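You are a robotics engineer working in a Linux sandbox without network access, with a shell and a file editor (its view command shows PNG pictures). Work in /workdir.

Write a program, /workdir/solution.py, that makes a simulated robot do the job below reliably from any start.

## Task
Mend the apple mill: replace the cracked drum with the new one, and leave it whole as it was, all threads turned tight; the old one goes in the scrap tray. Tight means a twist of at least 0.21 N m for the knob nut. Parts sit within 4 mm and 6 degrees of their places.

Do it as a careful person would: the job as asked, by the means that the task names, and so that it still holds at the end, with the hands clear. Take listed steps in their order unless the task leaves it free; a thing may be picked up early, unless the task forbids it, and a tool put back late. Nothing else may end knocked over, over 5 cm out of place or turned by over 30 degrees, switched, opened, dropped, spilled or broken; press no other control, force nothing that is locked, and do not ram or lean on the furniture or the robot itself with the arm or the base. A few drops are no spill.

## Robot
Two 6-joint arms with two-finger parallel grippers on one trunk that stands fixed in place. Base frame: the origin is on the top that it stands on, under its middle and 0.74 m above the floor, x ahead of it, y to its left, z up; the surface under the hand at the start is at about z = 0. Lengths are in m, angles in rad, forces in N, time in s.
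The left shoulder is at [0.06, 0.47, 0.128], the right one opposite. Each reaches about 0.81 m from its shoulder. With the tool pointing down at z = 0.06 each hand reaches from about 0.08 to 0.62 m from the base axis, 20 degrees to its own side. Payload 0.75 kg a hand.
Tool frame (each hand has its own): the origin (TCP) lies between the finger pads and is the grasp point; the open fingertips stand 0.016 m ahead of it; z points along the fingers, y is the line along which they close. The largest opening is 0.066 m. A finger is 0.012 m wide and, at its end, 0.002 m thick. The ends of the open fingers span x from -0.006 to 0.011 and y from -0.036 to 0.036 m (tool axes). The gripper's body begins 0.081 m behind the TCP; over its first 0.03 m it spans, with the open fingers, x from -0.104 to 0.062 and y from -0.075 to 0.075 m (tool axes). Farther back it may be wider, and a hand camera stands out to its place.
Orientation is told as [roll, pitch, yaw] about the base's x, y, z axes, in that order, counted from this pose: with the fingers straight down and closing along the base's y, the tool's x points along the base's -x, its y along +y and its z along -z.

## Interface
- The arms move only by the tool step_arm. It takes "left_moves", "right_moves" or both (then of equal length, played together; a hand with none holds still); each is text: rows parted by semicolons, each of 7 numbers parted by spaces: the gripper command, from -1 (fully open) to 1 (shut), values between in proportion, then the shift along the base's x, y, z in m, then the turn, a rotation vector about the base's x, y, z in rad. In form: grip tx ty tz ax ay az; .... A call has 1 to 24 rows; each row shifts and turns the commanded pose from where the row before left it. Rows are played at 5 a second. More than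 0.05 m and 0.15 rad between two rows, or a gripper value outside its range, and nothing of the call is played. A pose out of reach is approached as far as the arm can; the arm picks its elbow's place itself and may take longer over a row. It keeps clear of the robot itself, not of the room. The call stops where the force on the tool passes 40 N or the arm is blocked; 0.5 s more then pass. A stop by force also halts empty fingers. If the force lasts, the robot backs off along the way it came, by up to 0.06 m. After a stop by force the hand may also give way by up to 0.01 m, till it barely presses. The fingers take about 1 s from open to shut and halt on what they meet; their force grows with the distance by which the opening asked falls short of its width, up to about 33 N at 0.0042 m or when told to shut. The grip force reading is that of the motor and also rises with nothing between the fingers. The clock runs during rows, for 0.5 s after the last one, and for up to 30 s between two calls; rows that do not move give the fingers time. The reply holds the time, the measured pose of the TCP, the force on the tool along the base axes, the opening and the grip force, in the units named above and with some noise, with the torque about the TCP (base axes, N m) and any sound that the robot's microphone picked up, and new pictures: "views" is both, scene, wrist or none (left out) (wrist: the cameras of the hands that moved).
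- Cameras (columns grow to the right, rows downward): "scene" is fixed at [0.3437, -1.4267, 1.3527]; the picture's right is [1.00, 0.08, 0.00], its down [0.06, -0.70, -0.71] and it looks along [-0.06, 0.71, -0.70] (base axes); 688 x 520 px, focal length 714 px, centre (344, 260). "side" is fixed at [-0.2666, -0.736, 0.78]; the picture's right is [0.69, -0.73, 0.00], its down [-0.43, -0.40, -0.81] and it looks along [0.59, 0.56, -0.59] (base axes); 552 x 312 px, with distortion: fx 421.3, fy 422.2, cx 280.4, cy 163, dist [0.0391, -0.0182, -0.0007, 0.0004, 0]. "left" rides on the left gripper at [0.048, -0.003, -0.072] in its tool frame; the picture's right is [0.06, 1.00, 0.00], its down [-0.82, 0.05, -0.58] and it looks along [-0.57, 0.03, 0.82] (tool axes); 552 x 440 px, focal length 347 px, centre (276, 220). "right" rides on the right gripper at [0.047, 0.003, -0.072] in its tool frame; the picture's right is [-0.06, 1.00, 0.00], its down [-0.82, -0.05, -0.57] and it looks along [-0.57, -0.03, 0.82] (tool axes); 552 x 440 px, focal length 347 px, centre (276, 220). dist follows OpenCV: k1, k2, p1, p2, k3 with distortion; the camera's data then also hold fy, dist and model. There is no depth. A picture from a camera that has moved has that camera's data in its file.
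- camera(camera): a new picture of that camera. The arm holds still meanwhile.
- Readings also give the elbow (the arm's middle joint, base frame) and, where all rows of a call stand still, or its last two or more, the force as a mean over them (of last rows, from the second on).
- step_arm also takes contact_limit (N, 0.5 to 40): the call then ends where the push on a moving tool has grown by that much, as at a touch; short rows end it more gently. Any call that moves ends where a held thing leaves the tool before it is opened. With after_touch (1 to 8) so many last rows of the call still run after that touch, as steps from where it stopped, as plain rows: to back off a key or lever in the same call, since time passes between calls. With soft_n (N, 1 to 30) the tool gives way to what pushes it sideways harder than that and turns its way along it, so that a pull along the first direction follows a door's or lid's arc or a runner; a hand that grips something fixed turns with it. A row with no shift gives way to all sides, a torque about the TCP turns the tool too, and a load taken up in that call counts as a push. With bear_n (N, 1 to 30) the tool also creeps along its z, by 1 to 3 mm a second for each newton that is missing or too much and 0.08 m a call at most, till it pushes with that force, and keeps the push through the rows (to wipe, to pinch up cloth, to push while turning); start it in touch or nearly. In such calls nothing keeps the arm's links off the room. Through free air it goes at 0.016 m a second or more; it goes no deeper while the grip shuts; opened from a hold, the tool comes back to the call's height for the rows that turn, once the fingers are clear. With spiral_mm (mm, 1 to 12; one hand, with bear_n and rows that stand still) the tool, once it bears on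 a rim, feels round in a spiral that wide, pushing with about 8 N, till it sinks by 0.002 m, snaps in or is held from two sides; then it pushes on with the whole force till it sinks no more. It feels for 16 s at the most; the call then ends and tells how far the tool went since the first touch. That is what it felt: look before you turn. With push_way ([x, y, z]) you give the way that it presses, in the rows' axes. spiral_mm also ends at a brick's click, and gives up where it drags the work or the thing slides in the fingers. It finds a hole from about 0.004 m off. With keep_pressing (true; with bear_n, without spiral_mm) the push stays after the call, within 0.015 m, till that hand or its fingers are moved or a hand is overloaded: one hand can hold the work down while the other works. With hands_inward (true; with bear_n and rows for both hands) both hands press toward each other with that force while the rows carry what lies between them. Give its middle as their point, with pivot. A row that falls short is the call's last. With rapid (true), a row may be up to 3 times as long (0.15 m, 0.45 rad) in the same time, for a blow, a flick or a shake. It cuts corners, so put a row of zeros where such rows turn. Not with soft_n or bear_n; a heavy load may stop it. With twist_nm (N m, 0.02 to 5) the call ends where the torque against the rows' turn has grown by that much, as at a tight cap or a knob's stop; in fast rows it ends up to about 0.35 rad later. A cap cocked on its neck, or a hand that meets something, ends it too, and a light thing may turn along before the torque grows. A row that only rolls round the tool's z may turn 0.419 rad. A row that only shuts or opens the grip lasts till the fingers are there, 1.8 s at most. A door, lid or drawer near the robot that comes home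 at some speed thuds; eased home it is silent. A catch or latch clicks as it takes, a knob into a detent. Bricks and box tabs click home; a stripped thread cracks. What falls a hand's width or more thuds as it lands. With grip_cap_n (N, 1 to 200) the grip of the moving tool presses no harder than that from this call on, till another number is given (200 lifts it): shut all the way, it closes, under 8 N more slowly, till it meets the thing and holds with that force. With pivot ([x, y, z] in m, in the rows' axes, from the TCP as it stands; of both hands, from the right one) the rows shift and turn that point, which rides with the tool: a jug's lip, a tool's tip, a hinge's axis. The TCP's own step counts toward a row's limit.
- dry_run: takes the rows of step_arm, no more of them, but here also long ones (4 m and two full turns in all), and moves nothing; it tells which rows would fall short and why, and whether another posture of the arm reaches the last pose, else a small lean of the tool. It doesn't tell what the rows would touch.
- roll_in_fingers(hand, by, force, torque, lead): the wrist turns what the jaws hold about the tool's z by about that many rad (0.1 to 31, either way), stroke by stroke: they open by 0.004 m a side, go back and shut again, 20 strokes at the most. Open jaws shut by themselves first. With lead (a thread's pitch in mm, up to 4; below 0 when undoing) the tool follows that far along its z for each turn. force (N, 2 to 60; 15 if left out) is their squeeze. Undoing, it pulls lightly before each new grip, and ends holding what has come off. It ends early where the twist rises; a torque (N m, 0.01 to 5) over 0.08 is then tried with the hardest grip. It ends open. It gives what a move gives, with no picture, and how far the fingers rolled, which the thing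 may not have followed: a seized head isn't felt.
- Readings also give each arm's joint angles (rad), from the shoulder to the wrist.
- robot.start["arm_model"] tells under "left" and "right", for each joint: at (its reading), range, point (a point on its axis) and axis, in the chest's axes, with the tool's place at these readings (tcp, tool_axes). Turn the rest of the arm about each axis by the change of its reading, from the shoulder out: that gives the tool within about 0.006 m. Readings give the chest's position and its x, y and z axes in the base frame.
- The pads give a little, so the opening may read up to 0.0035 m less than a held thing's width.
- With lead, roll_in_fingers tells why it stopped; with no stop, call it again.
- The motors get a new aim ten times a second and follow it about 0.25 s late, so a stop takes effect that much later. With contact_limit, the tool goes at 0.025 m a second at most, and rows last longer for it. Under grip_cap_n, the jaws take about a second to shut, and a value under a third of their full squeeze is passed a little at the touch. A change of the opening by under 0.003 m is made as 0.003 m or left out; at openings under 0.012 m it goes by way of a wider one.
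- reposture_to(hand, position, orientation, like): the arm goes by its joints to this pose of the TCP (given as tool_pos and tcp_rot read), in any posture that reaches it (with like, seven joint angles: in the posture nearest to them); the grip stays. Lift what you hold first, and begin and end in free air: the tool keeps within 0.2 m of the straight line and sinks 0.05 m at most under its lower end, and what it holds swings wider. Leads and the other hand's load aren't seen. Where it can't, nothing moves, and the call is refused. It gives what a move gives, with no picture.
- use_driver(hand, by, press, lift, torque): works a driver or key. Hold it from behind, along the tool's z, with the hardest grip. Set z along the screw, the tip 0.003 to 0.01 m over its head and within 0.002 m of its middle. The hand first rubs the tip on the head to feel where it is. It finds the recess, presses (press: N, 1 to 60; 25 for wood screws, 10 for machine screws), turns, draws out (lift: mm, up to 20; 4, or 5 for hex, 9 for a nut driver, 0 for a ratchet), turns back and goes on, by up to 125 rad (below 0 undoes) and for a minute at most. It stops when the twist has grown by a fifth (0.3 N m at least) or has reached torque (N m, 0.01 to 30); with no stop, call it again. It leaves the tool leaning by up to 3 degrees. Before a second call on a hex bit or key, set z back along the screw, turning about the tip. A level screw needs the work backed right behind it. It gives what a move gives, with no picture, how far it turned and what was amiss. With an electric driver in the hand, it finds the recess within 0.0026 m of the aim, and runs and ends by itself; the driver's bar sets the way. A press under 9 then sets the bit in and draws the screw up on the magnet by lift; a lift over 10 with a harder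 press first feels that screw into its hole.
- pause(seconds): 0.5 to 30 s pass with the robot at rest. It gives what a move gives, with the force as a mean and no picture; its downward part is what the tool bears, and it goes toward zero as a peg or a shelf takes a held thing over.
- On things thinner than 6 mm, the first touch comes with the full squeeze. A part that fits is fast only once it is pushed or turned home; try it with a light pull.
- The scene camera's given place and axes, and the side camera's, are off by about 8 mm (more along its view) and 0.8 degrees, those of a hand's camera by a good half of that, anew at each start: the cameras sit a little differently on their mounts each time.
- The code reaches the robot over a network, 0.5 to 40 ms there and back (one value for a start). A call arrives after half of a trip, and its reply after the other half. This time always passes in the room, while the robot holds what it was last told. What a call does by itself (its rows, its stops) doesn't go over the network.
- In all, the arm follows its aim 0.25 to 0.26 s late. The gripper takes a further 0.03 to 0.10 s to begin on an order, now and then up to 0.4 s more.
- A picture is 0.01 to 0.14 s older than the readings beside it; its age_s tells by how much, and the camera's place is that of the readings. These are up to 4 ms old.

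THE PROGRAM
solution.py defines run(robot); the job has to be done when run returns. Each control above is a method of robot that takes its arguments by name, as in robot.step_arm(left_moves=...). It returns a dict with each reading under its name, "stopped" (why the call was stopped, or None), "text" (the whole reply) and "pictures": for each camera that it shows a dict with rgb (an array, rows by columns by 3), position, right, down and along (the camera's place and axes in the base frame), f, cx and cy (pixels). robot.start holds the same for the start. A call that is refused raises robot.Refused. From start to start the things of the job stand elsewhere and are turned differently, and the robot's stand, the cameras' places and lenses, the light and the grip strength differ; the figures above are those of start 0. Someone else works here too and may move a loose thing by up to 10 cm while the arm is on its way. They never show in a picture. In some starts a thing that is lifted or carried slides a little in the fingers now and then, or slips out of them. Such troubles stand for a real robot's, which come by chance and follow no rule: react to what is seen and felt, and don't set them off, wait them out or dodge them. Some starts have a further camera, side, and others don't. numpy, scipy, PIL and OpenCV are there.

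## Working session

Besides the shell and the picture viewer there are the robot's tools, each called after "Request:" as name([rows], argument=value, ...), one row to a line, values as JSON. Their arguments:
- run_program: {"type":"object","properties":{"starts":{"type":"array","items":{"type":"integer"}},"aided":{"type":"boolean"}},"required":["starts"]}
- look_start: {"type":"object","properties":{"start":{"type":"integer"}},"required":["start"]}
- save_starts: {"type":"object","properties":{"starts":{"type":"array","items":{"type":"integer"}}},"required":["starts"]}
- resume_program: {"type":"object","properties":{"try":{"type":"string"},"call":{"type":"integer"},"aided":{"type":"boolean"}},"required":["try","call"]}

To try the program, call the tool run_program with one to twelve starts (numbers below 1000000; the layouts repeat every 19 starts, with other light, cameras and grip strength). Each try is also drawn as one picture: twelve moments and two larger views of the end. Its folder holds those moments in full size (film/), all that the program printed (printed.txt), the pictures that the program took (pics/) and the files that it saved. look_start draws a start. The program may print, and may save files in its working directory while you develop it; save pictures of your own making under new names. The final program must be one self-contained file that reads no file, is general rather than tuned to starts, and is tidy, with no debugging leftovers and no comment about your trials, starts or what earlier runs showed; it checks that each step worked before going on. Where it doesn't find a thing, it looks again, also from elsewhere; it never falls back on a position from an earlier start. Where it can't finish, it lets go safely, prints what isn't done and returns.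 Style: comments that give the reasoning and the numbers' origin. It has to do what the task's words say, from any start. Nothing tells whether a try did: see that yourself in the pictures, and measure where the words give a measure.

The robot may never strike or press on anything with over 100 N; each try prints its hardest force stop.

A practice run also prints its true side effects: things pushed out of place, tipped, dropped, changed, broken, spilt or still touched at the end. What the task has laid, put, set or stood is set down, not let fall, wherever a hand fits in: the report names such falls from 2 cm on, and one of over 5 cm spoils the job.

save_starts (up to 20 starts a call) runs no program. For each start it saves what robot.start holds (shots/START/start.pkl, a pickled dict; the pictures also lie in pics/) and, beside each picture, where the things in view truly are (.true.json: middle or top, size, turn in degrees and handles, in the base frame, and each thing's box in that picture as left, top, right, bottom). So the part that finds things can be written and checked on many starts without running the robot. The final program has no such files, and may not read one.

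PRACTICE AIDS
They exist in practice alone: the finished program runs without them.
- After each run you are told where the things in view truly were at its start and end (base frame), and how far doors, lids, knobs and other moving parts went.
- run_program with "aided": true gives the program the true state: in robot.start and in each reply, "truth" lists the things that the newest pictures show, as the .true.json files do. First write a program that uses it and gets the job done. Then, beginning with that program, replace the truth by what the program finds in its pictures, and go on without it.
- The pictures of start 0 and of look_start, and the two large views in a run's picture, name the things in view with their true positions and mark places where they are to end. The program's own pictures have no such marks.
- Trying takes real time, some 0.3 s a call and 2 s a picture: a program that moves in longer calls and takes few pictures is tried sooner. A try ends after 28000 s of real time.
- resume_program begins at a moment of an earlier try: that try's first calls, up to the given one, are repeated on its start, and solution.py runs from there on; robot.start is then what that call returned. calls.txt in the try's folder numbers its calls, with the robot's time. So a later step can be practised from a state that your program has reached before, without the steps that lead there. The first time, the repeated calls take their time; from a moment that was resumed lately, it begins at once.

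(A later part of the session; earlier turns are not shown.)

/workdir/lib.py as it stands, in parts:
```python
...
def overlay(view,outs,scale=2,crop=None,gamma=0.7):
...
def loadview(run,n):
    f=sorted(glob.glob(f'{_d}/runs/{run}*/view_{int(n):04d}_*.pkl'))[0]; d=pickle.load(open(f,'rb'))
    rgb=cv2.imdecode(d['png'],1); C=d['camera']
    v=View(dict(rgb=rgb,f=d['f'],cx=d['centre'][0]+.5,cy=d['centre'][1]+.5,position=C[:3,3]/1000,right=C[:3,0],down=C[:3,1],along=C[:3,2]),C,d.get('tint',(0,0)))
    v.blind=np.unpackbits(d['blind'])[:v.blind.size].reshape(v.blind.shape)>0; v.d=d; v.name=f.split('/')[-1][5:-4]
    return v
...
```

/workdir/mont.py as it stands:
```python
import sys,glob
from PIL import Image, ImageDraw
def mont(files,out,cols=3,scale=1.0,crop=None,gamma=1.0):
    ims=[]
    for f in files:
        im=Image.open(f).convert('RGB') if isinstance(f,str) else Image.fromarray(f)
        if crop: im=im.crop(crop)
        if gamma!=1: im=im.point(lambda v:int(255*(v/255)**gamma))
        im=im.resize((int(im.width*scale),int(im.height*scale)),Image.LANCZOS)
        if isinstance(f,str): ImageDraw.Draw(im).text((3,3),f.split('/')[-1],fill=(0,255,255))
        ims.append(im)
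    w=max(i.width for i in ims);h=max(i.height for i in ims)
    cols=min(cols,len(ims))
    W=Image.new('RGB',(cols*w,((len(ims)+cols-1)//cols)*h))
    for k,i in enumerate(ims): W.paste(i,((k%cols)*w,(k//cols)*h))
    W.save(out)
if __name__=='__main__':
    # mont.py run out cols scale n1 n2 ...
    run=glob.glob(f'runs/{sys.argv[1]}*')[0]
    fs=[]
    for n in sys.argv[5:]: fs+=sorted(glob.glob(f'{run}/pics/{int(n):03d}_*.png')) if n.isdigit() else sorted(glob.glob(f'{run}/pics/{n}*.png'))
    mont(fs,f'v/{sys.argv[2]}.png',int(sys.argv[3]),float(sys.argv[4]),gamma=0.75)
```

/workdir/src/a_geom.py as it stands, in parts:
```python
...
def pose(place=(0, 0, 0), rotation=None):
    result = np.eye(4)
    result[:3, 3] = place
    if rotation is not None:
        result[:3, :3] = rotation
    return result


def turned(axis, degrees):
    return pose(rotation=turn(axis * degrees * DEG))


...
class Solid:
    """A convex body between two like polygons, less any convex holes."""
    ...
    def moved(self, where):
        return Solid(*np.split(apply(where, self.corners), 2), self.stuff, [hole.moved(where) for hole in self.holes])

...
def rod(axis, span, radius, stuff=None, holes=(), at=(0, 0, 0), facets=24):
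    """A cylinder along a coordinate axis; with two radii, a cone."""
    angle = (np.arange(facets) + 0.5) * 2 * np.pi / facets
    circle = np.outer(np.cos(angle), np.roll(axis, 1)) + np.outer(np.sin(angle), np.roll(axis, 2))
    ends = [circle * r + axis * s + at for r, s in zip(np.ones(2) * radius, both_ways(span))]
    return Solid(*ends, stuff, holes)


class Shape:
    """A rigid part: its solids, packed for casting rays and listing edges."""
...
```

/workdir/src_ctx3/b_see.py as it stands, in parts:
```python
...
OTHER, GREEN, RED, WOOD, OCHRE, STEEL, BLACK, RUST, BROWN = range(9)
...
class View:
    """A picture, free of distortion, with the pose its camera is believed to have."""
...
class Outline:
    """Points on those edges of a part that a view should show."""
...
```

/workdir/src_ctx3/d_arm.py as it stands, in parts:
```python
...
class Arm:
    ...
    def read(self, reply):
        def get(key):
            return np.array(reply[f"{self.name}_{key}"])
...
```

```bash
cd /workdir; cat src/d_arm.py src/e_bench.py
```

```text
# ------------------------------------------------------------------ the arms

DOWN = np.diag([-1.0, 1.0, -1.0])   # the tool's axes with the fingers straight down
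UPPER_ARM, ELBOW_OFFSET, FOREARM, WRIST = 300.0, 59.55, 300.0, 199.7   # from the arm model
FULL_REACH = np.hypot(UPPER_ARM, ELBOW_OFFSET) + FOREARM
JOINT_LIMITS = np.array([(-3.0, 3.0), (-1.75, 1.18), (0.2, 3.05), (-3.0, 3.0), (0.2, 2.15), (-3.0, 3.0)])
# Fitted to slow moves both ways, in rad: how far each joint sags behind its aim for each
# metre of the lever that the arm's weight has on it, and how far the aim must lead before
# friction lets it move, without load and for each metre of that lever.
SAG = np.array([0, 55.0, 36.0, 70.0, 30.0, 0]) / 1000
DRAG = np.array([2.0, 4.7, 2.0, 2.7, 2.9, 2.4]) / 1000
DRAG_BY_LOAD = np.array([0, 28.0, 13.0, 0, 30.0, 0]) / 1000
WIDEST = 66.0
# The doubt about an arm before it has looked: where its base stands in the mill's frame,
# the zero of each joint, and the camera's seat on the hand.
ARM_DOUBT = np.r_[[20.0] * 3, 1 * DEG, 1 * DEG, 4 * DEG, [3 * DEG] * 6, [4.0] * 3, [0.4 * DEG] * 3]
# What those terms leave unexplained at the tool.
ARM_SCATTER = spread(0.7, 0.25)


class Trouble(Exception):
    """A step that did not work."""


def slopes(function, x, step=1e-5):
    """The matrix that tells how a pose changes with the numbers it depends on."""
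    here = function(x)
    return np.array([change_to(function(x + step * e), here) / step for e in np.eye(len(x))]).T


class Arm:
    """One arm.  Its readings are off by degrees, so it learns its own errors from what
    its camera sees, and is always told where the tool is truly to go."""

    def __init__(self, robot, name, base=np.eye(4)):
        self.robot, self.name = robot, name
        self.side = 1 if name == "left" else -1
        self.shoulder = (np.array(robot.start["arm_model"][name]["point"][1]) + robot.start["chest position"]) * 1000
        self.grip, self.held, self.tint = -1.0, None, np.zeros(2)
        self.read(robot.start)
        self.aim, self.bias = self.q, np.zeros(6)
        self.first_base = base
        self.first_mount = inv(self.forward(self.q)) @ View(robot.start["pictures"][name]).told
        self.errors, self.errors_cov = np.zeros(18), np.diag(ARM_DOUBT ** 2)
        self.local, self.marks, self.mount_mark = np.eye(4), [], None

    # -- kinematics

    def forward(self, q):
        """The tool's pose in the robot's own reckoning."""
        about_z = -self.side * Z
        upper = turn(about_z * q[0]) @ turn(Y * q[1])
        fore = upper @ turn(Y * q[2])
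        hand = fore @ turn(about_z * q[3]) @ turn(Y * q[4]) @ turn(about_z * q[5])
        return pose(self.shoulder + upper @ (ELBOW_OFFSET, 0, UPPER_ARM) + fore[:, 2] * FOREARM + hand[:, 2] * WRIST, hand)

    def links(self, q):
        """The places of the elbow and the wrist, and the joints' axes."""
        about_z = -self.side * Z
        upper = turn(about_z * q[0]) @ turn(Y * q[1])
        fore = upper @ turn(Y * q[2])
        bent = fore @ turn(about_z * q[3]) @ turn(Y * q[4])
        elbow = self.shoulder + upper @ (ELBOW_OFFSET, 0, UPPER_ARM)
        return elbow, elbow + fore[:, 2] * FOREARM, np.array([about_z, upper[:, 1], upper[:, 1], fore @ about_z, bent[:, 1], bent[:, 2]])

    def inverse(self, tool):
        """Elbow-up joint angles for a pose; past full reach the arm is just stretched."""
        wrist = tool[:3, 3] - WRIST * tool[:3, 2] - self.shoulder
        upper, span = np.hypot(UPPER_ARM, ELBOW_OFFSET), np.linalg.norm(wrist)
        bend = np.arccos(np.clip((span ** 2 - upper ** 2 - FOREARM ** 2) / (2 * upper * FOREARM), -1, 1))
        kink, heading = np.arctan2(ELBOW_OFFSET, UPPER_ARM), np.arctan2(wrist[1], wrist[0])
        lift = np.arccos(wrist[2] / span) - np.arctan2(FOREARM * np.sin(bend), upper + FOREARM * np.cos(bend)) - kink
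        hand = (turn(Z * heading) @ turn(Y * (lift + bend + kink))).T @ tool[:3, :3]
        roll = -self.side * np.arctan2(hand[2, 1], -hand[2, 0])
        return np.array([-self.side * heading, lift, bend + kink, -self.side * np.arctan2(hand[1, 2], hand[0, 2]),
                         np.arccos(np.clip(hand[2, 2], -1, 1)), roll])

    @property
    def base(self):
        return self.local @ nudged(self.first_base, self.errors[:6])

    @property
    def mount(self):
        return nudged(self.first_mount, self.errors[12:])

    @property
    def tool(self):
        return self.base @ self.forward(self.q + self.errors[6:12])

    def joints_for(self, tool):
        return wrapped(self.inverse(inv(self.base) @ tool) - self.errors[6:12])

    def stretch(self, tool):
        """The distance from the shoulder to the wrist for a pose of the tool."""
        return np.linalg.norm(apply(tool, -WRIST * Z) - apply(self.base, self.shoulder))

    @staticmethod
    def allowed(q):
        return bool(((q > JOINT_LIMITS[:, 0]) & (q < JOINT_LIMITS[:, 1])).all())

    # -- learning its errors

    def camera_for(self, q, errors):
        return nudged(self.first_base, errors[:6]) @ self.forward(q + errors[6:12]) @ nudged(self.first_mount, errors[12:])

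    def doubt_at(self, point):
        """The covariance of a fixed thing's pose that comes from not knowing the camera's."""
        camera = self.camera_for(self.q, self.errors)
        by_errors = lever(point - camera[:3, 3]) @ slopes(lambda e: self.camera_for(self.q, e), self.errors)
        by_tool = lever(point - self.tool[:3, 3])
        return by_errors @ self.errors_cov @ by_errors.T + by_tool @ ARM_SCATTER @ by_tool.T

    def learn(self, camera, seen):
        """Takes in a sighting of the mill, which truly stands at the origin."""
        seen_cov, found = seen.alone()
        by_tool = lever(-self.tool[:3, 3])
        scatter = by_tool @ ARM_SCATTER @ by_tool.T
        self.marks.append((self.q, inv(camera) @ found, np.linalg.inv(np.linalg.cholesky(seen_cov + scatter))))
        self.fit()
        # The rest of the misfit belongs to this posture, and holds for moves near it.
        rest = change_to(np.eye(4), self.camera_for(self.q, self.errors) @ self.marks[-1][1])
        self.local = nudged(np.eye(4), scatter @ np.linalg.solve(seen_cov + scatter, rest))

    def fit(self):
        def misfits(errors):
            rows = [errors / ARM_DOUBT]
            if self.mount_mark:
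                rows.append(self.mount_mark[1] @ change_to(nudged(self.first_mount, errors[12:]), self.mount_mark[0]))
            for q, mill, scale in self.marks:
                row = scale @ change_to(self.camera_for(q, errors) @ mill, np.eye(4))
                # A sighting that is far out counts less.
                rows.append(row / (1 + row @ row / 25) ** 0.25)
            return np.concatenate(rows)

        result = least_squares(misfits, self.errors, x_scale=ARM_DOUBT, max_nfev=12 if len(self.marks) < 6 else 3)
        self.errors, self.errors_cov = result.x, np.linalg.inv(result.jac.T @ result.jac)

    # -- moving

    def read(self, reply):
        def get(key):
            return np.array(reply[f"{self.name}_{key}"])
        # The tool's pose is read more finely than the joints are, so it refines them.
        told = pose(get("tool_pos") * 1000, Rotation.from_euler("xyz", get("tcp_rot")).as_matrix() @ DOWN)
        q = np.delete(get("joint angles"), 2)
        fine = np.repeat([1 / 0.05, 1 / 0.0005], 3)
        rows = slopes(self.forward, q) * fine[:, None]
        self.q = q + np.linalg.solve(rows.T @ rows + np.eye(6) / 0.001 ** 2, rows.T @ (fine * change_to(told, self.forward(q))))
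        self.opening, self.squeeze = float(get("opening")) * 1000, float(get("finger_force"))
        self.force, self.torque, self.reply = get("ft_force"), get("wrist_torque"), reply

    def call(self, method, **arguments):
        try:
            reply = getattr(self.robot, method)(**arguments)
        except self.robot.Refused as refusal:
            raise Trouble(f"{method} was refused: {refusal}") from None
        self.read(reply)
        return reply

    def anchor(self):
        """Rows count from the commanded pose, which is not told at the start; this sets it."""
        self.aim, self.bias = self.q + self.friction(self.q)[0] - self.bias, np.zeros(6)
        aim = self.forward(self.aim)
        self.call("reposture_to", hand=self.name, position=list(aim[:3, 3] / 1000),
                  orientation=list(Rotation.from_matrix(aim[:3, :3] @ DOWN).as_euler("xyz")),
                  like=list(np.insert(self.q, 2, 0)))

    def play(self, aims, **options):
        """Sends a row for each set of joint aims; returns why it was stopped, if it was."""
        for first in range(0, len(aims), 24):
            rows = []
            for aim in aims[first:first + 24]:
                change = change_to(self.forward(aim), self.forward(self.aim))
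                rows.append(" ".join(f"{v:.7f}" for v in (self.grip, *change[:3] / 1000, *change[3:])))
                self.aim = aim
            reply = self.call("step_arm", **{f"{self.name}_moves": "; ".join(rows)}, **options)
            stopped = reply["stopped"] or ("out of reach" if "out of reach" in reply["text"] else None)
            if stopped:
                self.aim, self.bias = self.q, np.zeros(6)
                return stopped
        return None

    def friction(self, q):
        """The middle and the half width of the band in which each joint's aim may lead it
        without moving it."""
        elbow, wrist, axes = self.links(q)
        hand = wrist + 110 * axes[5]
        arms = [0 * X, (elbow + hand) / 2 - self.shoulder, hand - elbow, hand - wrist, hand - wrist, 0 * X]
        lever_arm = (np.cross(arms, -Z) * axes).sum(1) / 1000
        return self.bias - SAG * lever_arm, DRAG + DRAG_BY_LOAD * abs(lever_arm)

    def follow(self, path, speed, free=True, **options):
        """Runs through joint angles at `speed` mm a row, each joint's aim leading it by
        what friction takes, so that the tool keeps to the path."""
        path = np.array([self.q, *path])
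        tools = [self.forward(q) for q in path]
        steps = [change_to(b, a) for a, b in zip(tools, tools[1:])]
        travel = np.cumsum([0] + [max(np.linalg.norm(s[:3]), 230 * np.linalg.norm(s[3:]), 1e-6) for s in steps])
        # Fast moves begin and end gently.
        rows = int(np.ceil(travel[-1] / speed)) + (3 if speed > 8 else 0)
        pace = np.minimum(np.minimum(np.arange(rows) + 1, rows - np.arange(rows)), 3 if speed > 8 else 1)
        marks = np.cumsum(pace) / pace.sum() * travel[-1]
        middle, band = self.friction(self.q)
        at, side, aims = self.q, np.clip((self.aim - middle - self.q) / band, -1, 1), []
        driven = np.zeros(6, bool)
        for q in np.array([np.interp(marks, travel, joint) for joint in path.T]).T:
            # The band is known to about 2 mrad, so it is not crossed for less than that.
            moves = (abs(q - at) > 0.0015) | ((q - at) * side > 0) & (abs(side) > 0.6)
            side, at, driven = np.where(moves, np.sign(q - at), side), np.where(moves, q, at), driven | moves
            middle, band = self.friction(q)
            aims.append(at + middle + side * band)
        stopped = self.play(aims, **options)
        if free and not stopped:
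            # The true command wanders off the one sent by some tenths of a mm a call.
            self.bias = self.bias + np.where(driven, 0.7, 0.3) * np.clip(at - self.q, -0.015, 0.015)
        return stopped

    def line(self, goal, start=None):
        """Joint angles along the straight way between two poses; the wrist rolls evenly."""
        start = self.tool if start is None else start
        change = np.r_[goal[:3, 3] - start[:3, 3], swing(start[:3, 2], goal[:3, 2])]
        rolls = self.joints_for(start)[5], self.joints_for(goal)[5]
        steps = max(np.linalg.norm(change[:3]) / 6, np.linalg.norm(change[3:]) / 0.05, abs(rolls[1] - rolls[0]) / 0.1)
        return [np.r_[self.joints_for(nudged(start, change * share))[:5], np.interp(share, (0, 1), rolls)]
                for share in np.linspace(0, 1, 2 + int(steps))[1:]]

    def slide(self, goal, speed=6.0, free=True, **options):
        return self.follow(self.line(goal), speed, free, **options)

    def settle(self, goal, way=-Z, within=0.7, point=(0, 0, 16), tries=6, back=0.0):
        spot = pose(point)
        self.trace = []
        for attempt in range(tries + 1):
            miss = change_to(goal @ spot, self.tool @ spot)
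            along = miss[:3] @ way
            across, askew = np.linalg.norm(miss[:3] - along * way), np.linalg.norm(miss[3:]) / DEG
            self.trace.append('%.1f/%.1f/%.1f' % (across, along, askew))
            near = abs(along) < max(1.5, within) and askew < max(0.7, within) and across < within
            if near or attempt == tries or attempt > 1 and along > 3:
                return near
            above = [self.joints_for(shifted(goal, -back * way))] if back else []
            if self.follow(above + [self.joints_for(goal)], 2 if back else 1):
                return False

    def open_to(self, opening):
        self.grip = float(np.clip(1 - 2 * opening / WIDEST, -1, 1))
        return self.play([self.aim])


# ------------------------------------------------------------------ the bench

@dataclass(eq=False)
class Thing:
    name: str
    shape: Shape
    pose: np.ndarray            # in the mill's frame; while it is held, in the tool's
    holder: Arm = None

    @property
    def where(self):
        return self.pose if self.holder is None else self.holder.tool @ self.pose


def joined(things):
    """One shape made of several things that stand fast together."""
    return Shape(*(solid.moved(thing.pose) for thing in things for solid in thing.shape.solids))


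def finger_shadow(view, tool, opening):
    """The pixels that the hand's own fingers cover."""
    mask = np.zeros(view.blind.shape, np.uint8)
    for finger, border in zip(fingers(opening).solids, (-999, 999)):
        corners = view.project(apply(tool, finger.corners))[0]
        tip, inner_tip, outer, inner = corners[[2, 0, 6, 4]]
        # Behind the tapered part each finger has a square heel.
        heel = tip + 1.45 * (outer - tip)
        edge = [corners[1], tip, heel, heel + (border, 0), (heel[0] + border, 999), inner_tip + 4 * (inner - inner_tip), inner_tip]
        cv2.fillPoly(mask, [np.int32(np.round(edge))], 1)
    return cv2.dilate(mask, np.ones((7, 7), np.uint8)) > 0


class Bench:
    """What is known of the things on the table, and how the hands look at them."""

    def __init__(self, robot, base):
        self.robot = robot
        self.arms = [Arm(robot, name, base) for name in ("left", "right")]
        self.frame = Thing("frame", FRAME, np.eye(4))
        self.nuts = [Thing("knob nut", NUT, pose(stud + 126 * Z)) for stud in STUDS]
        self.caps = [Thing("bearing cap", CAP, pose((0, stud[1], AXLE_Z))) for stud in STUDS]
        self.hopper = Thing("hopper", HOPPER, pose(118 * Z))
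        self.wheel = Thing("handwheel", WHEEL, pose((0, -91.2, AXLE_Z)))
        self.ring = Thing("spacer ring", RING, pose((0, -72.6, AXLE_Z - 1)))
        self.old_drum = Thing("cracked drum", OLD_DRUM, pose(AXLE_Z * Z))
        self.things = [self.frame, *self.nuts, *self.caps, self.hopper, self.wheel, self.ring, self.old_drum]
        self.untouched = [self.frame, *self.caps, self.hopper]

    def bodies(self, but=()):
        return [(thing.shape, thing.where) for thing in self.things if thing not in but]

    def look(self, arm):
        arm.play([arm.aim], views="wrist")
        view = View(arm.reply["pictures"][arm.name], arm.tool @ arm.mount, arm.tint)
        view.blind = finger_shadow(view, arm.tool, arm.opening)
        return view

    def seat_camera(self, arm, view):
        """The fingers show in every picture, which tells how the camera sits on the hand."""
        own = View(arm.reply["pictures"][arm.name], arm.first_mount, arm.tint)
        by_camera = lever(-arm.first_mount[:3, 3])
        seen = locate(own, fingers(arm.opening), np.eye(4), by_camera @ np.diag(ARM_DOUBT[12:] ** 2) @ by_camera.T)
        cov, found = seen.alone()
        back = lever(arm.first_mount[:3, 3])
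        arm.mount_mark = inv(found) @ arm.first_mount, np.linalg.inv(np.linalg.cholesky(back @ (cov + spread(0.2, 0.4)) @ back.T))
        arm.fit()
        return seen

    def sight_mill(self, arm, view):
        """Corrects what the arm believes of itself, and with it the view's camera."""
        seen = locate(view, joined(self.untouched), np.eye(4), 2 * arm.doubt_at(np.zeros(3)), self.bodies(self.untouched))
        if seen.share > 0.5 and seen.count > 25:
            arm.learn(view.camera, seen)
            view.camera = arm.tool @ arm.mount
        return seen
```

```bash
cd /workdir; cat harness.py lib.py mk.sh mv.py exp13.py; ls runs | tail -12; ls runs/032_start1
```

```text
# ---- dev harness (never part of the final file)
import pickle, base64, zlib, time, io
np.set_printoptions(precision=1, suppress=True, linewidth=220)
class Proxy:
    def __init__(s, robot, n=0): s._r, s.n, s.start, s.Refused, s.log, s.truth = robot, n, robot.start, robot.Refused, [], {}; s.note(robot.start)
    def note(s, r):
        for t in r.get('truth') or []: s.truth[t['name']] = t
        s.last = r
    def __getattr__(s, k):
        f = getattr(s._r, k)
        def g(**a):
            s.n += 1
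            r = f(**a); s.note(r)
            odd = [l for l in r['text'].split('\n') if l and not l.startswith(('t:', 'left_', 'right_', 'chest', 'truth', 'stops so far')) and 'joints allow' not in l]
            if k != 'camera' and (odd or r['stopped']): print('   [%d %s]' % (s.n, k), r['stopped'], ' | '.join(odd)[:300])
            return r
        return g
class _P(pickle.Pickler):
    def persistent_id(s, o):
        if isinstance(o, Proxy): return 'robot'
        if isinstance(o, Shape):
            for k, v in globals().items():
                if v is o: return 'g:' + k
        if isinstance(o, type) and globals().get(o.__name__) is o and o.__module__ == Arm.__module__: return 'g:' + o.__name__
        if isinstance(o, dict) and 'pictures' in o: return 'start'
        if isinstance(o, View): return 'none'
def checkpoint(robot, name, state):
    b = io.BytesIO(); _P(b).dump(state); open(f'ck_{name}_{robot.n}.pkl', 'wb').write(b.getvalue()); print('CHECKPOINT', name, robot.n)
def restore(robot):
    class U(pickle.Unpickler):
        def persistent_load(s, k): return robot if k == 'robot' else robot.start if k == 'start' else None if k == 'none' else globals()[k[2:]]
    robot.n = STATE_N
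    return U(io.BytesIO(zlib.decompress(base64.b64decode(STATE)))).load()
def d6(c): return np.r_[c[:3], c[3:] / DEG]
def keep(robot, view, name, **more):
    pickle.dump(dict(n=robot.n, camera=view.camera, png=cv2.imencode('.png', view.rgb)[1], f=view.f, centre=view.centre, blind=np.packbits(view.blind), **more), open(f'view_{robot.n:04d}_{name}.pkl', 'wb'))
def hand(place, heading=0, lean=(0,0,0)):
    return pose(place, turn(np.array(lean)*DEG) @ turn(Z*heading*DEG) @ DOWN)
def sight(robot,b,a,name,learn=True):
    v=b.look(a); before=a.tool
    if learn:
        s=b.sight_mill(a,v)
        print(robot.n,a.name,name,'share %.2f n %d'%(s.share,s.count),'jump',d6(change_to(a.tool,before)))
    keep(robot,v,name,tool=a.tool,opening=a.opening,arm=a.name,tint=a.tint,truth=robot.last.get('truth')); return v
def extra(r): return {k:v for k,v in r.items() if not k.startswith(('left','right','text','pictures','truth','chest')) and v is not None}
def true(robot, name):
    return [(np.array(t.get('centre', t.get('top'))) * 1000, t['yaw'], t.get('tilt')) for t in robot.last.get('truth') or [] if t['name'] == name]
def table_tint(view):
    c=view.colour[~view.blind]; c=c[(c[:,2]>4.4)&(abs(c[:,0]-.07)<.15)&(abs(c[:,1]+.2)<.2)]
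    return np.median(c[:,:2],0)-TABLE_HUE
def leaned(a,g,limit=585):
    out=unit(np.cross(Z,g[:3,3]-apply(a.base,a.shoulder)))
    for k in range(60):
        t=pose(g[:3,3],turn(-out*k*DEG)@g[:3,:3])
        if a.stretch(t)<limit and a.joints_for(t)[4]<2.1: return t
def calib(robot):
    m=np.array(robot.truth['wooden hopper']['centre'])*1000*[1,1,0]
    b=Bench(robot,pose(-m)); L,R=b.arms; b.m=m
    for a in b.arms: a.anchor(); a.slide(hand((0,a.side*330-m[1],320),0),30)
    for a in (L,R):
        s=a.side
        for k,(p,h,l) in enumerate([((-40,s*170,320),-s*70,(0,0,0)),((-90,s*90,290),-s*30,(-s*10,0,0)),((60,s*120,280),-s*110,(-s*10,0,0)),((0,s*190,200),-s*90,(-s*20,0,0)),((-70,s*140,170),-s*50,(0,-15,0))]):
            a.slide(leaned(a,hand(p,h,l)),25)
            if k==0:
                v=b.look(a); a.tint=table_tint(v); f=b.seat_camera(a,v)
            v=b.look(a); b.sight_mill(a,v)
        print(a.name,d6(a.errors[:6]),a.errors[6:12]/DEG,d6(a.errors[12:]))
        a.slide(shifted(a.tool,Z*120),30); a.slide(hand((0,s*330-m[1],320),0),30)
    return b
def up_over(a,g,h):
    t=a.tool
    if t[2,3]<h: a.slide(leaned(a,shifted(t,Z*(h-t[2,3]))),12)
    a.slide(leaned(a,shifted(g,Z*(h-g[2,3]))),20)
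def unscrew(robot,b,a,k):
    nut=b.nuts[k]; g=hand(STUDS[k]+Z*197,0)
    def rolled(g,q6):
        q=a.joints_for(g); return g@pose((0,0,0),turn(-a.side*Z*(q6-q[5])))
    start=-2.7*a.side
    up_over(a,g,235); sight(robot,b,a,'hover')
    a.follow([np.r_[a.q[:5],start]],60); a.slide(rolled(g,start),5); a.open_to(46)
    for i in range(12):
        n0=robot.n; ok=a.settle(rolled(g,start),within=1.2,tries=3,back=3)
        a.open_to(0); w=a.opening; t0=a.torque[2]; z0=a.tool[2,3]
        q0=a.joints_for(g); g=shifted(g,Z*1.25*5.4/2/np.pi); d=a.joints_for(g)-q0; d[5]=-2*start
        n=14; aim0=a.aim
        st=a.play([a.aim+d*(j+1)/n for j in range(n)]); t1=a.torque[2]; z1=a.tool[2,3]; keepaim=a.aim
        a.slide(shifted(a.tool,Z*5),4,free=False); rise=a.tool[2,3]-z1
        print(i,'calls',robot.n-n0,a.trace,'w %.1f %.1f'%(w,a.opening),'tq',t0,t1,'z %.1f %.1f rise %.1f'%(z0,z1,rise),a.force,st)
        if rise>2: break
        a.play([keepaim]); a.open_to(42)
        a.play([a.aim-np.r_[0,0,0,0,0,d[5]*(j+1)/14] for j in range(14)])
    a.slide(shifted(a.tool,Z*8),4); sight(robot,b,a,'free',False); print(true(robot,'knob nut'),d6(change_to(a.tool,g)))
    return g[2,3]-197
def lower(robot,a,g,over=4):
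    a.slide(shifted(g,Z*12),8); a.settle(shifted(g,Z*8),within=1.5); a.slide(shifted(g,-Z*over),2,free=False)
    print('lower',d6(change_to(a.tool,g)),a.force,extra(a.reply))
def take(robot,b,a,g,opening,name,h=None,way=-Z):
    up_over(a,shifted(g,-way*35),h or g[2,3]+45); a.open_to(opening); a.slide(leaned(a,shifted(g,-way*35),592),8); sight(robot,b,a,name+'_hover')
    a.slide(g,5); a.settle(g,way,0.6); sight(robot,b,a,name+'_at',False); a.open_to(0); print(name,a.trace,'width',a.opening,a.squeeze,d6(change_to(a.tool,g)))
def away(b,a): up_over(a,hand((0,a.side*330-b.m[1],300),0),300)
def tr(robot,name): return [(t['centre'],t['yaw'],t['tilt']) for t in robot.last.get('truth') or [] if t['name']==name]
def spot_thing(robot,b,a,v,shape,where,own):
    s=locate(v,shape,where,own+2*a.doubt_at(where[:3,3])); print('  spot share %.2f n %d'%(s.share,s.count),d6(change_to(s.pose,where))); return s.pose
def spot_loose(robot,b,a,th,own,name,mill=False):
    v=b.look(a)
    if mill: s=b.sight_mill(a,v); print('  mill %.2f n %d'%(s.share,s.count))
    s=locate(v,th.shape,th.pose,own+2*a.doubt_at(th.pose[:3,3]),b.bodies([th])); print(robot.n,name,'share %.2f n %d'%(s.share,s.count),d6(change_to(s.pose,th.pose))); th.pose=s.pose
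    keep(robot,v,name,tool=a.tool,opening=a.opening,arm=a.name,tint=a.tint,marks=[Outline(v,th.shape,th.pose,b.bodies([th]),gap=6).pixels])
def both(robot,b,a,th,name,own,eye=None):
    eye=eye or a; v=b.look(eye); before=eye.tool; m=b.sight_mill(eye,v); w=th.where
    s=locate(v,th.shape,w,own,b.bodies([th])); th.pose=inv(a.tool)@s.pose
    print(robot.n,name,'mill %.2f/%d'%(m.share,m.count),d6(change_to(eye.tool,before)),'held %.2f/%d'%(s.share,s.count),d6(change_to(s.pose,w)),'sd',np.round(d6(np.sqrt(np.diag(s.cov))),2).tolist())
    keep(robot,v,name,tool=eye.tool,opening=eye.opening,arm=eye.name,tint=eye.tint,held=s.pose,marks=[Outline(v,th.shape,s.pose,b.bodies([th]),gap=6).pixels,Outline(v,joined(b.untouched),np.eye(4),b.bodies(b.untouched),gap=6).pixels])
def grab(robot,b,a,th,grasp,opening,name,h,own=spread((2,2,.5),(.3,.3,2))):
    g=th.pose@grasp; up_over(a,shifted(g,Z*45),h); a.open_to(66); a.slide(leaned(a,shifted(g,Z*45),592),8); spot_loose(robot,b,a,th,own,name+'_hover')
    g=th.pose@grasp; a.open_to(opening); a.slide(shifted(g,Z*15),6); spot_loose(robot,b,a,th,own/4,name+'_near'); g=th.pose@grasp
    a.slide(g,4); a.settle(g,-Z,.7); th.pose=inv(a.tool)@th.pose; th.holder=a; a.open_to(0); print(name,a.trace,'width',a.opening)
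def let_go(a,th,opening): th.pose=th.where; th.holder=None; a.open_to(opening)
def put(robot,b,a,th,seat,way,depth,name,own,off=(0,0,0),point=(0,0,0),over=4,eye=None,within=.35):
    for back in (depth+12,depth+3,depth+3):
        g=shifted(seat,-way*back+off)@inv(th.pose)
        if back>depth+10: a.slide(g,6)
        else: a.slide(g,3); a.settle(g,way,within,apply(th.pose,point),back=4); print('  ',a.trace)
        both(robot,b,a,th,name,own)
        if eye: both(robot,b,a,th,name+'_eye',own,eye)
        own=own/3; print('   off seat',d6(change_to(th.where,seat)))
    g=shifted(seat,-way*(depth+3)+off)@inv(th.pose); a.settle(g,way,within,apply(th.pose,point),back=4)
    for d in (depth-4,-over):
        st=a.slide(shifted(seat,-way*d+off)@inv(th.pose),2,free=False); print('  in',d,d6(change_to(th.where,seat)),a.force,st)
        if st: break
def probe(robot,b,a,th,seat,way,depth,offs,name,point=(0,0,0),own=spread(.5,.5),past=5,eye=None):
    """capture range: enter with a deliberate offset, report how far it got"""
    for off in offs:
        off=np.array(off,float)
        g=shifted(seat,-way*(depth+3)+off)@inv(th.pose); a.slide(g,3); a.settle(g,way,.3,apply(th.pose,point),back=4)
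        both(robot,b,a,th,name,own,eye); before=d6(change_to(th.where@pose(point),seat@pose(point)))
        st=a.slide(shifted(seat,-way*(depth-past)+off)@inv(th.pose),2,free=False); mid=d6(change_to(th.where@pose(point),seat@pose(point))); f=a.force
        keepp=th.pose; both(robot,b,a,th,name+'_in',own*9,eye); after=d6(change_to(th.where@pose(point),seat@pose(point)))
        print('PROBE',off,'before',before,'arm',mid[:3],'seen',after,'in by %.1f'%(depth+after[:3]@way),f,st)
        a.slide(shifted(a.tool,-way*(past+6)),3,free=False)
import glob,os
_d=os.path.dirname(os.path.abspath(__file__))
for _f in sorted(glob.glob(_d+'/src/*.py')): exec(compile(open(_f).read(),_f,'exec'))
np.set_printoptions(precision=2,suppress=True,linewidth=200)
import json,pickle,time
from PIL import Image
def loadpic(path):
    c=json.load(open(path+'.json')); c['rgb']=np.array(Image.open(path+'.png').convert('RGB')); return c
def overlay(view,outs,scale=2,crop=None,gamma=0.7):
    im=(255*(view.rgb/255.)**gamma).astype(np.uint8); im=cv2.resize(im,None,fx=scale,fy=scale,interpolation=cv2.INTER_CUBIC)
    cols=[(0,255,255),(255,0,255),(0,255,0),(60,60,255),(255,255,255)]
    for k,o in enumerate(outs):
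        px=o if isinstance(o,np.ndarray) else o.pixels
        for p in px:
            q=(p+.5)*scale-.5; cv2.circle(im,(int(q[0]*8),int(q[1]*8)),8,cols[k%5],-1,cv2.LINE_AA,3)
    if crop: im=im[int(crop[1]*scale):int(crop[3]*scale),int(crop[0]*scale):int(crop[2]*scale)]
    return im

def loadview(run,n):
    f=sorted(glob.glob(f'{_d}/runs/{run}*/view_{int(n):04d}_*.pkl'))[0]; d=pickle.load(open(f,'rb'))
    rgb=cv2.imdecode(d['png'],1); C=d['camera']
    v=View(dict(rgb=rgb,f=d['f'],cx=d['centre'][0]+.5,cy=d['centre'][1]+.5,position=C[:3,3]/1000,right=C[:3,0],down=C[:3,1],along=C[:3,2]),C,d.get('tint',(0,0)))
    v.blind=np.unpackbits(d['blind'])[:v.blind.size].reshape(v.blind.shape)>0; v.d=d; v.name=f.split('/')[-1][5:-4]
    return v
def d6(c): return np.r_[c[:3], c[3:] / DEG]
def label(im,t):
    im=np.ascontiguousarray(im); cv2.putText(im,t,(4,14),0,.5,(0,255,255),1); return im
#!/bin/sh
# mk.sh [experiment.py [checkpoint.pkl]] -> solution.py   (no args: the final file)
if [ -z "$1" ]; then cat src/*.py > solution.py; else
cat src/*.py harness.py > solution.py
if [ -n "$2" ]; then python3 -c "
import sys,zlib,base64
f=sys.argv[1]; print('STATE=%r\nSTATE_N=%s'%(base64.b64encode(zlib.compress(open(f,'rb').read())).decode(),f[:-4].split('_')[-1]))" $2 >> solution.py; else echo "STATE=None" >> solution.py; fi
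cat $1 >> solution.py; fi
python3 -m py_compile solution.py
# mv.py RUN COLS SCALE n|name ...   -> v/a.png
import sys
from lib import *
from mont import mont
run=sys.argv[1]; ns=[]
for a in sys.argv[4:]:
    ns+=[a] if a.isdigit() else [f.split('view_')[1][:4] for f in sorted(glob.glob(f'runs/{run}*/view_*_{a}*.pkl'))]
ims=[]
for n in ns:
    v=loadview(run,n); ims.append(label(overlay(v,v.d.get('marks',[]),float(sys.argv[3])),v.name))
mont(ims,'v/a.png',int(sys.argv[2]))
def looking(target,distance,heading,slant):
    rot=turn(Z*heading*DEG)@turn(-Y*(slant-20)*DEG)@DOWN
    way=turn(Z*heading*DEG)@turn(-Y*slant*DEG)@-Z
    return pose(np.array(target)-distance*way-rot@(47.6,0,-71.7),rot)
def run(robot):
    robot=Proxy(robot); m=np.array(robot.truth['wooden hopper']['centre'])*1000*[1,1,0]
    b=Bench(robot,pose(-m)); log=[]
    for a in b.arms: a.anchor(); a.slide(hand(np.array((300,a.side*500,330))-m),30)
    log.append(('scene',robot.camera(camera='scene')['pictures']['scene']))
    for a in b.arms:
        s=a.side
        P=[looking((0,0,70),380,-s*h,sl) for h,sl in ((90,25),(45,30),(130,30))]+[looking(np.array((x,s*y,0))-m,470,h*s,sl) for x,y,h,sl in ((470,260,0,30),(300,260,0,15),(110,200,-150,25))]
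        for k,p in enumerate(P):
            g=leaned(a,p); a.slide(g,30); v=b.look(a)
            if k==0: a.tint=table_tint(v); b.seat_camera(a,v); v=b.look(a)
            before=a.tool; f=b.sight_mill(a,v); print(a.name,k,g[:3,3]+m,'%.2f %d'%(f.share,f.count),d6(change_to(a.tool,before)))
            keep(robot,v,'s',q=a.q,tool=a.tool,opening=a.opening,arm=a.name,tint=a.tint); log.append((robot.n,a.name,a.q))
        a.slide(hand(np.array((300,a.side*500,330))-m),30)
    pickle.dump(dict(log=log,m=m,truth=robot.truth,cams={e[0]:[x for x in b.arms if x.name==e[1]][0].camera_for(e[2],[x for x in b.arms if x.name==e[1]][0].errors) for e in log[1:]},base=[a.base for a in b.arms]),open('survey.pkl','wb'))
024_start4
025_start8
026_start8
027_start8
028_start8
029_start8
030_start8
031_start8
032_start1
032_start12
032_start5
032_start7
calls.txt
film
film.png
pics
printed.txt
solution.py
survey.pkl
view_0008_s.pkl
view_0010_s.pkl
view_0012_s.pkl
view_0014_s.pkl
view_0016_s.pkl
view_0018_s.pkl
view_0022_s.pkl
view_0024_s.pkl
view_0026_s.pkl
view_0028_s.pkl
view_0030_s.pkl
view_0032_s.pkl
```

View /workdir/start0/pics/000_scene.png

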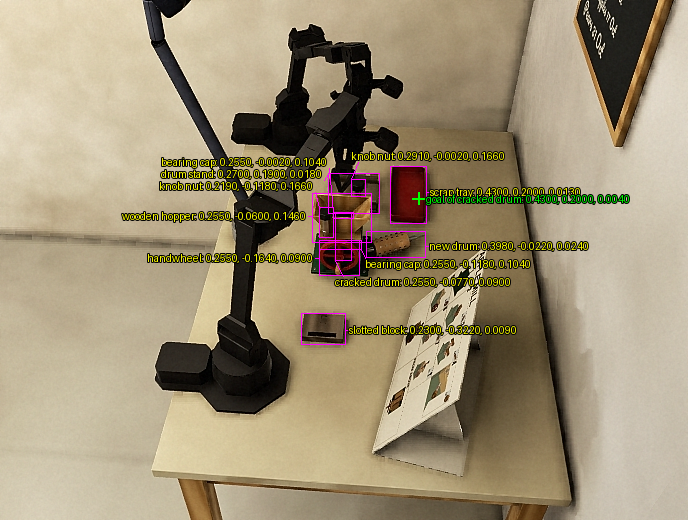

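```bash
cd /workdir; python3 mv.py 032_start1/ 4 0.6 s 2>&1 | tail -3; python3 - <<'E'
import re
s=open('/workdir/lib.py').read(); print('ok')
E
ls v/a.png; python3 - <<'E'
import pickle
for s in (1,5,7,12):
    d=pickle.load(open(f'/workdir/runs/032_start{s}/survey.pkl','rb'))
    print(s,d['m'],[ (k,t.get('centre'),t.get('size'),t['yaw']) for k,t in d['truth'].items() if 'leaf' in k or 'stand' in k or 'new' in k or 'block' in k or 'tray' in k], list(d['truth']))
E
```

```text
  File "/workdir/mont.py", line 12, in mont
    w=max(i.width for i in ims);h=max(i.height for i in ims)
ValueError: max() iterable argument is empty
ok
v/a.png
1 [205. -60.   0.] [('new drum', [0.04, 0.18, 0.03], [0.172, 0.047, 0.047], -148.0), ('scrap tray inside', None, [0.22, 0.09], -90.0), ('scrap tray', [0.38, 0.2, 0.013], [0.23, 0.1, 0.025], -90.0), ('drum stand', [0.104, 0.21, 0.018], [0.14, 0.15, 0.036], -56.0), ('slotted block', [0.18, -0.322, 0.009], [0.074, 0.1, 0.018], -90.0), ('leaflet', [0.5, -0.39, 0.133], [0.42, 0.193, 0.265], -87.0)] ['new drum', 'handwheel', 'bearing cap', 'wooden hopper', 'knob nut', 'cracked drum', 'scrap tray inside', 'scrap tray', 'drum stand', 'slotted block', 'leaflet', 'spacer ring']
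5 [255. 140.   0.] [('new drum', [0.039, 0.2, 0.024], [0.172, 0.047, 0.047], -125.0), ('scrap tray inside', None, [0.22, 0.09], -90.0), ('drum stand', [0.27, 0.39, 0.018], [0.14, 0.15, 0.036], -90.0), ('scrap tray', [0.43, 0.4, 0.013], [0.23, 0.1, 0.025], -90.0), ('leaflet', [0.519, -0.225, 0.133], [0.42, 0.193, 0.265], -90.0), ('slotted block', [0.23, -0.122, 0.009], [0.074, 0.1, 0.018], -90.0)] ['new drum', 'spacer ring', 'handwheel', 'bearing cap', 'wooden hopper', 'knob nut', 'scrap tray inside', 'drum stand', 'scrap tray', 'leaflet', 'cracked drum', 'slotted block']
7 [155. -10.   0.] [('new drum', [0.02, 0.255, 0.026], [0.172, 0.047, 0.047], 146.0), ('scrap tray inside', None, [0.22, 0.09], -90.0), ('scrap tray', [0.33, 0.25, 0.013], [0.23, 0.1, 0.025], -90.0), ('drum stand', [0.137, 0.259, 0.018], [0.14, 0.15, 0.036], -88.0), ('leaflet', [0.464, -0.21, 0.133], [0.42, 0.193, 0.265], -104.0), ('slotted block', [0.13, -0.272, 0.009], [0.074, 0.1, 0.018], -90.0)] ['new drum', 'handwheel', 'bearing cap', 'wooden hopper', 'knob nut', 'cracked drum', 'scrap tray inside', 'scrap tray', 'drum stand', 'leaflet', 'slotted block', 'spacer ring']
12 [255. -60.   0.] [('new drum', [0.126, -0.058, 0.024], [0.172, 0.047, 0.047], -104.0), ('scrap tray inside', None, [0.22, 0.09], -90.0), ('drum stand', [0.27, 0.19, 0.018], [0.14, 0.15, 0.036], -90.0), ('slotted block', [0.23, -0.322, 0.009], [0.074, 0.1, 0.018], -90.0), ('scrap tray', [0.43, 0.2, 0.013], [0.23, 0.1, 0.025], -90.0), ('leaflet', [0.559, -0.371, 0.133], [0.42, 0.193, 0.265], -75.0)] ['new drum', 'spacer ring', 'handwheel', 'bearing cap', 'wooden hopper', 'knob nut', 'cracked drum', 'scrap tray inside', 'drum stand', 'slotted block', 'scrap tray', 'leaflet']
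```

```bash
cd /workdir; cat mont.py; python3 mv.py 032_start7 4 0.65 s; cp v/a.png v/b.png; python3 - <<'E'
from lib import *
from mont import mont
ims=[]
for s in (1,5,7,12):
    d=pickle.load(open(f'/workdir/runs/032_start{s}/survey.pkl','rb'))
    ims.append(np.asarray(d['log'][0][1]['rgb']))
mont(ims,'v/a.png',2)
E
```

```text
import sys,glob
from PIL import Image, ImageDraw
def mont(files,out,cols=3,scale=1.0,crop=None,gamma=1.0):
    ims=[]
    for f in files:
        im=Image.open(f).convert('RGB') if isinstance(f,str) else Image.fromarray(f)
        if crop: im=im.crop(crop)
        if gamma!=1: im=im.point(lambda v:int(255*(v/255)**gamma))
        im=im.resize((int(im.width*scale),int(im.height*scale)),Image.LANCZOS)
        if isinstance(f,str): ImageDraw.Draw(im).text((3,3),f.split('/')[-1],fill=(0,255,255))
        ims.append(im)
    w=max(i.width for i in ims);h=max(i.height for i in ims)
    cols=min(cols,len(ims))
    W=Image.new('RGB',(cols*w,((len(ims)+cols-1)//cols)*h))
    for k,i in enumerate(ims): W.paste(i,((k%cols)*w,(k//cols)*h))
    W.save(out)
if __name__=='__main__':
    # mont.py run out cols scale n1 n2 ...
    run=glob.glob(f'runs/{sys.argv[1]}*')[0]
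    fs=[]
    for n in sys.argv[5:]: fs+=sorted(glob.glob(f'{run}/pics/{int(n):03d}_*.png')) if n.isdigit() else sorted(glob.glob(f'{run}/pics/{n}*.png'))
    mont(fs,f'v/{sys.argv[2]}.png',int(sys.argv[3]),float(sys.argv[4]),gamma=0.75)
```

View /workdir/v/a.png

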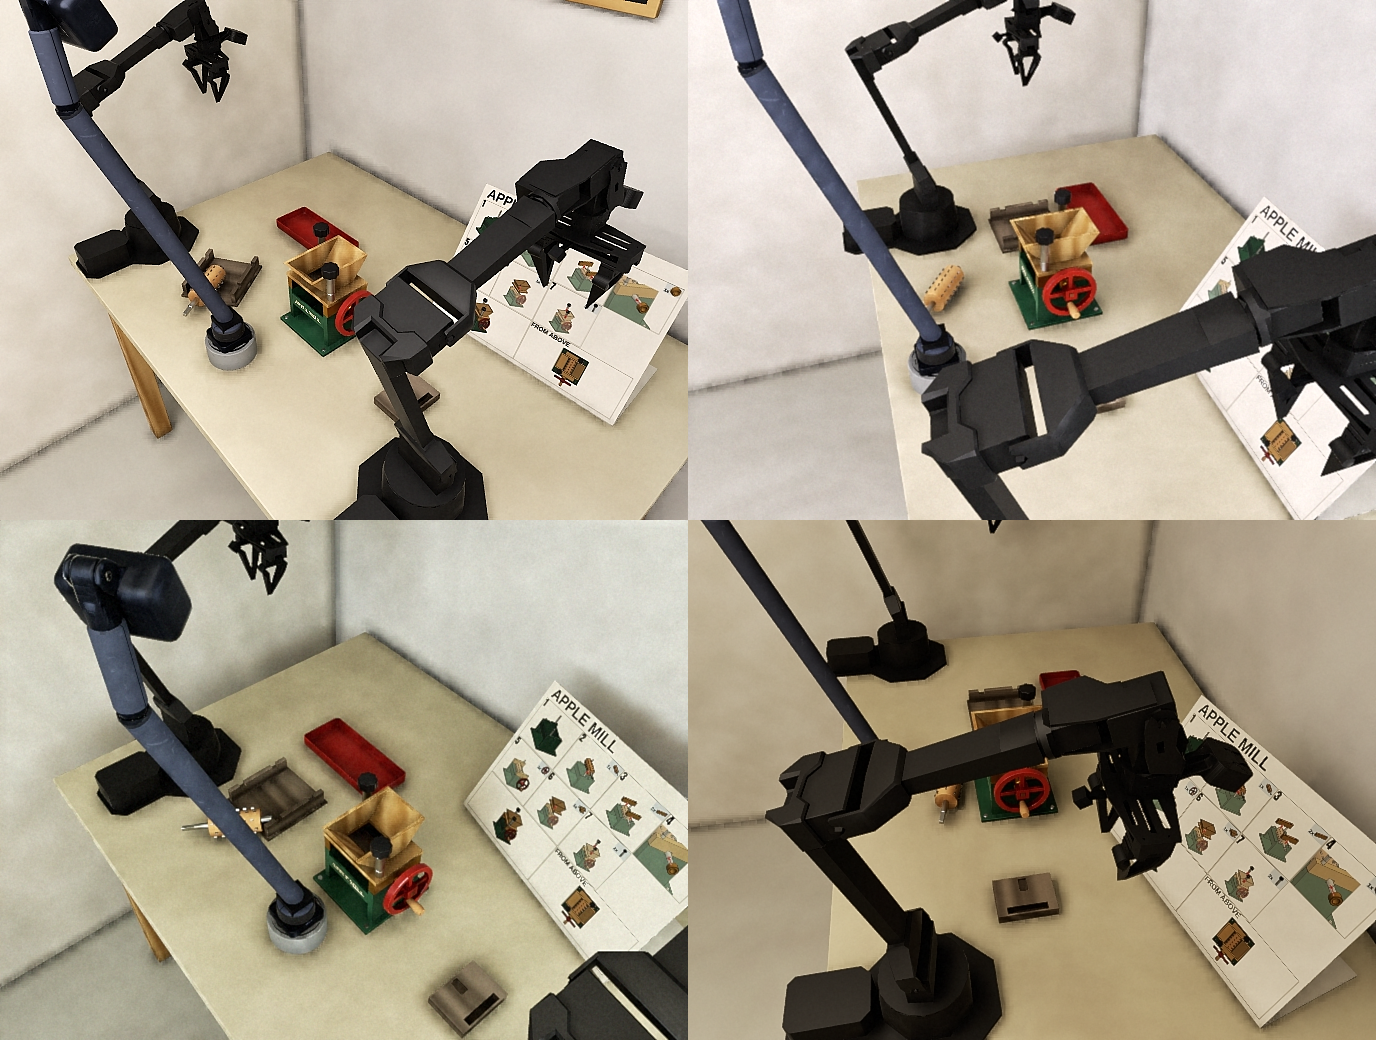

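View /workdir/v/b.png

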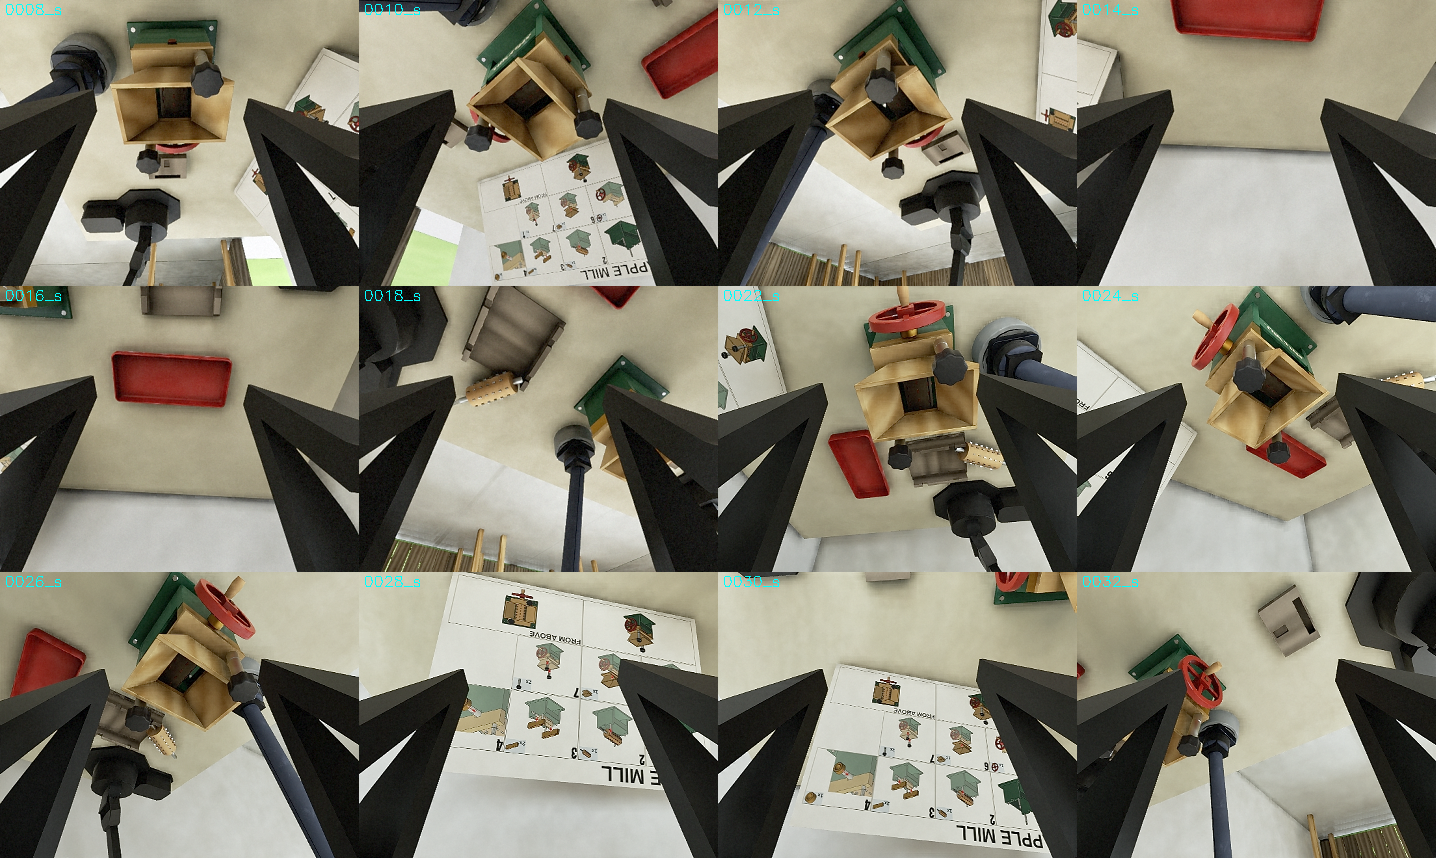

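```bash
cd /workdir
cat > dev_sv.py <<'E'
from lib import *
from mont import mont
def survey(s):
    d=pickle.load(open(f'/workdir/runs/032_start{s}/survey.pkl','rb')); vs=[]
    for n,c in d['cams'].items():
        v=loadview(f'032_start{s}/'[:-1]+'',n) if s!=1 else None
        if v is None:
            f=glob.glob(f'runs/032_start1/view_{n:04d}_*.pkl')[0]; e=pickle.load(open(f,'rb')); C=e['camera']
            v=View(dict(rgb=cv2.imdecode(e['png'],1),f=e['f'],cx=e['centre'][0]+.5,cy=e['centre'][1]+.5,position=C[:3,3]/1000,right=C[:3,0],down=C[:3,1],along=C[:3,2]),C,e['tint'])
            v.blind=np.unpackbits(e['blind'])[:v.blind.size].reshape(v.blind.shape)>0; v.d=e; v.name=str(n)
        v.camera=c; vs.append(v)
    return d,vs
if __name__=='__main__':
    LEAF=Shape(Solid([(-210,-96,0),(-210,96,0),(-210,38,265)],[(210,-96,0),(210,96,0),(210,38,265)],STEEL))
    MAST=Shape(rod(Z,(0,45),46,BLACK),rod(Z,(45,95),36,BLACK),rod(Z,(0,560),22,BLACK).moved(pose(90*Z)@turned(Y,-25)))
    ims=[]
    for s,ks in ((7,(0,6,7,10)),(1,(0,2,5,10))):
        d,vs=survey(s); t=d['truth']['leaflet']; L=pose(np.array(t['centre'])*1000*[1,1,0]-d['m'])@turned(Z,t['yaw'])
        for k in ks:
            v=vs[k]; ims.append(overlay(v,[Outline(v,LEAF,L),Outline(v,MAST,pose(-d['m']))],.7))
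    mont(ims,'v/a.png',4)
E
python3 dev_sv.py
```

```text
(no output)
```

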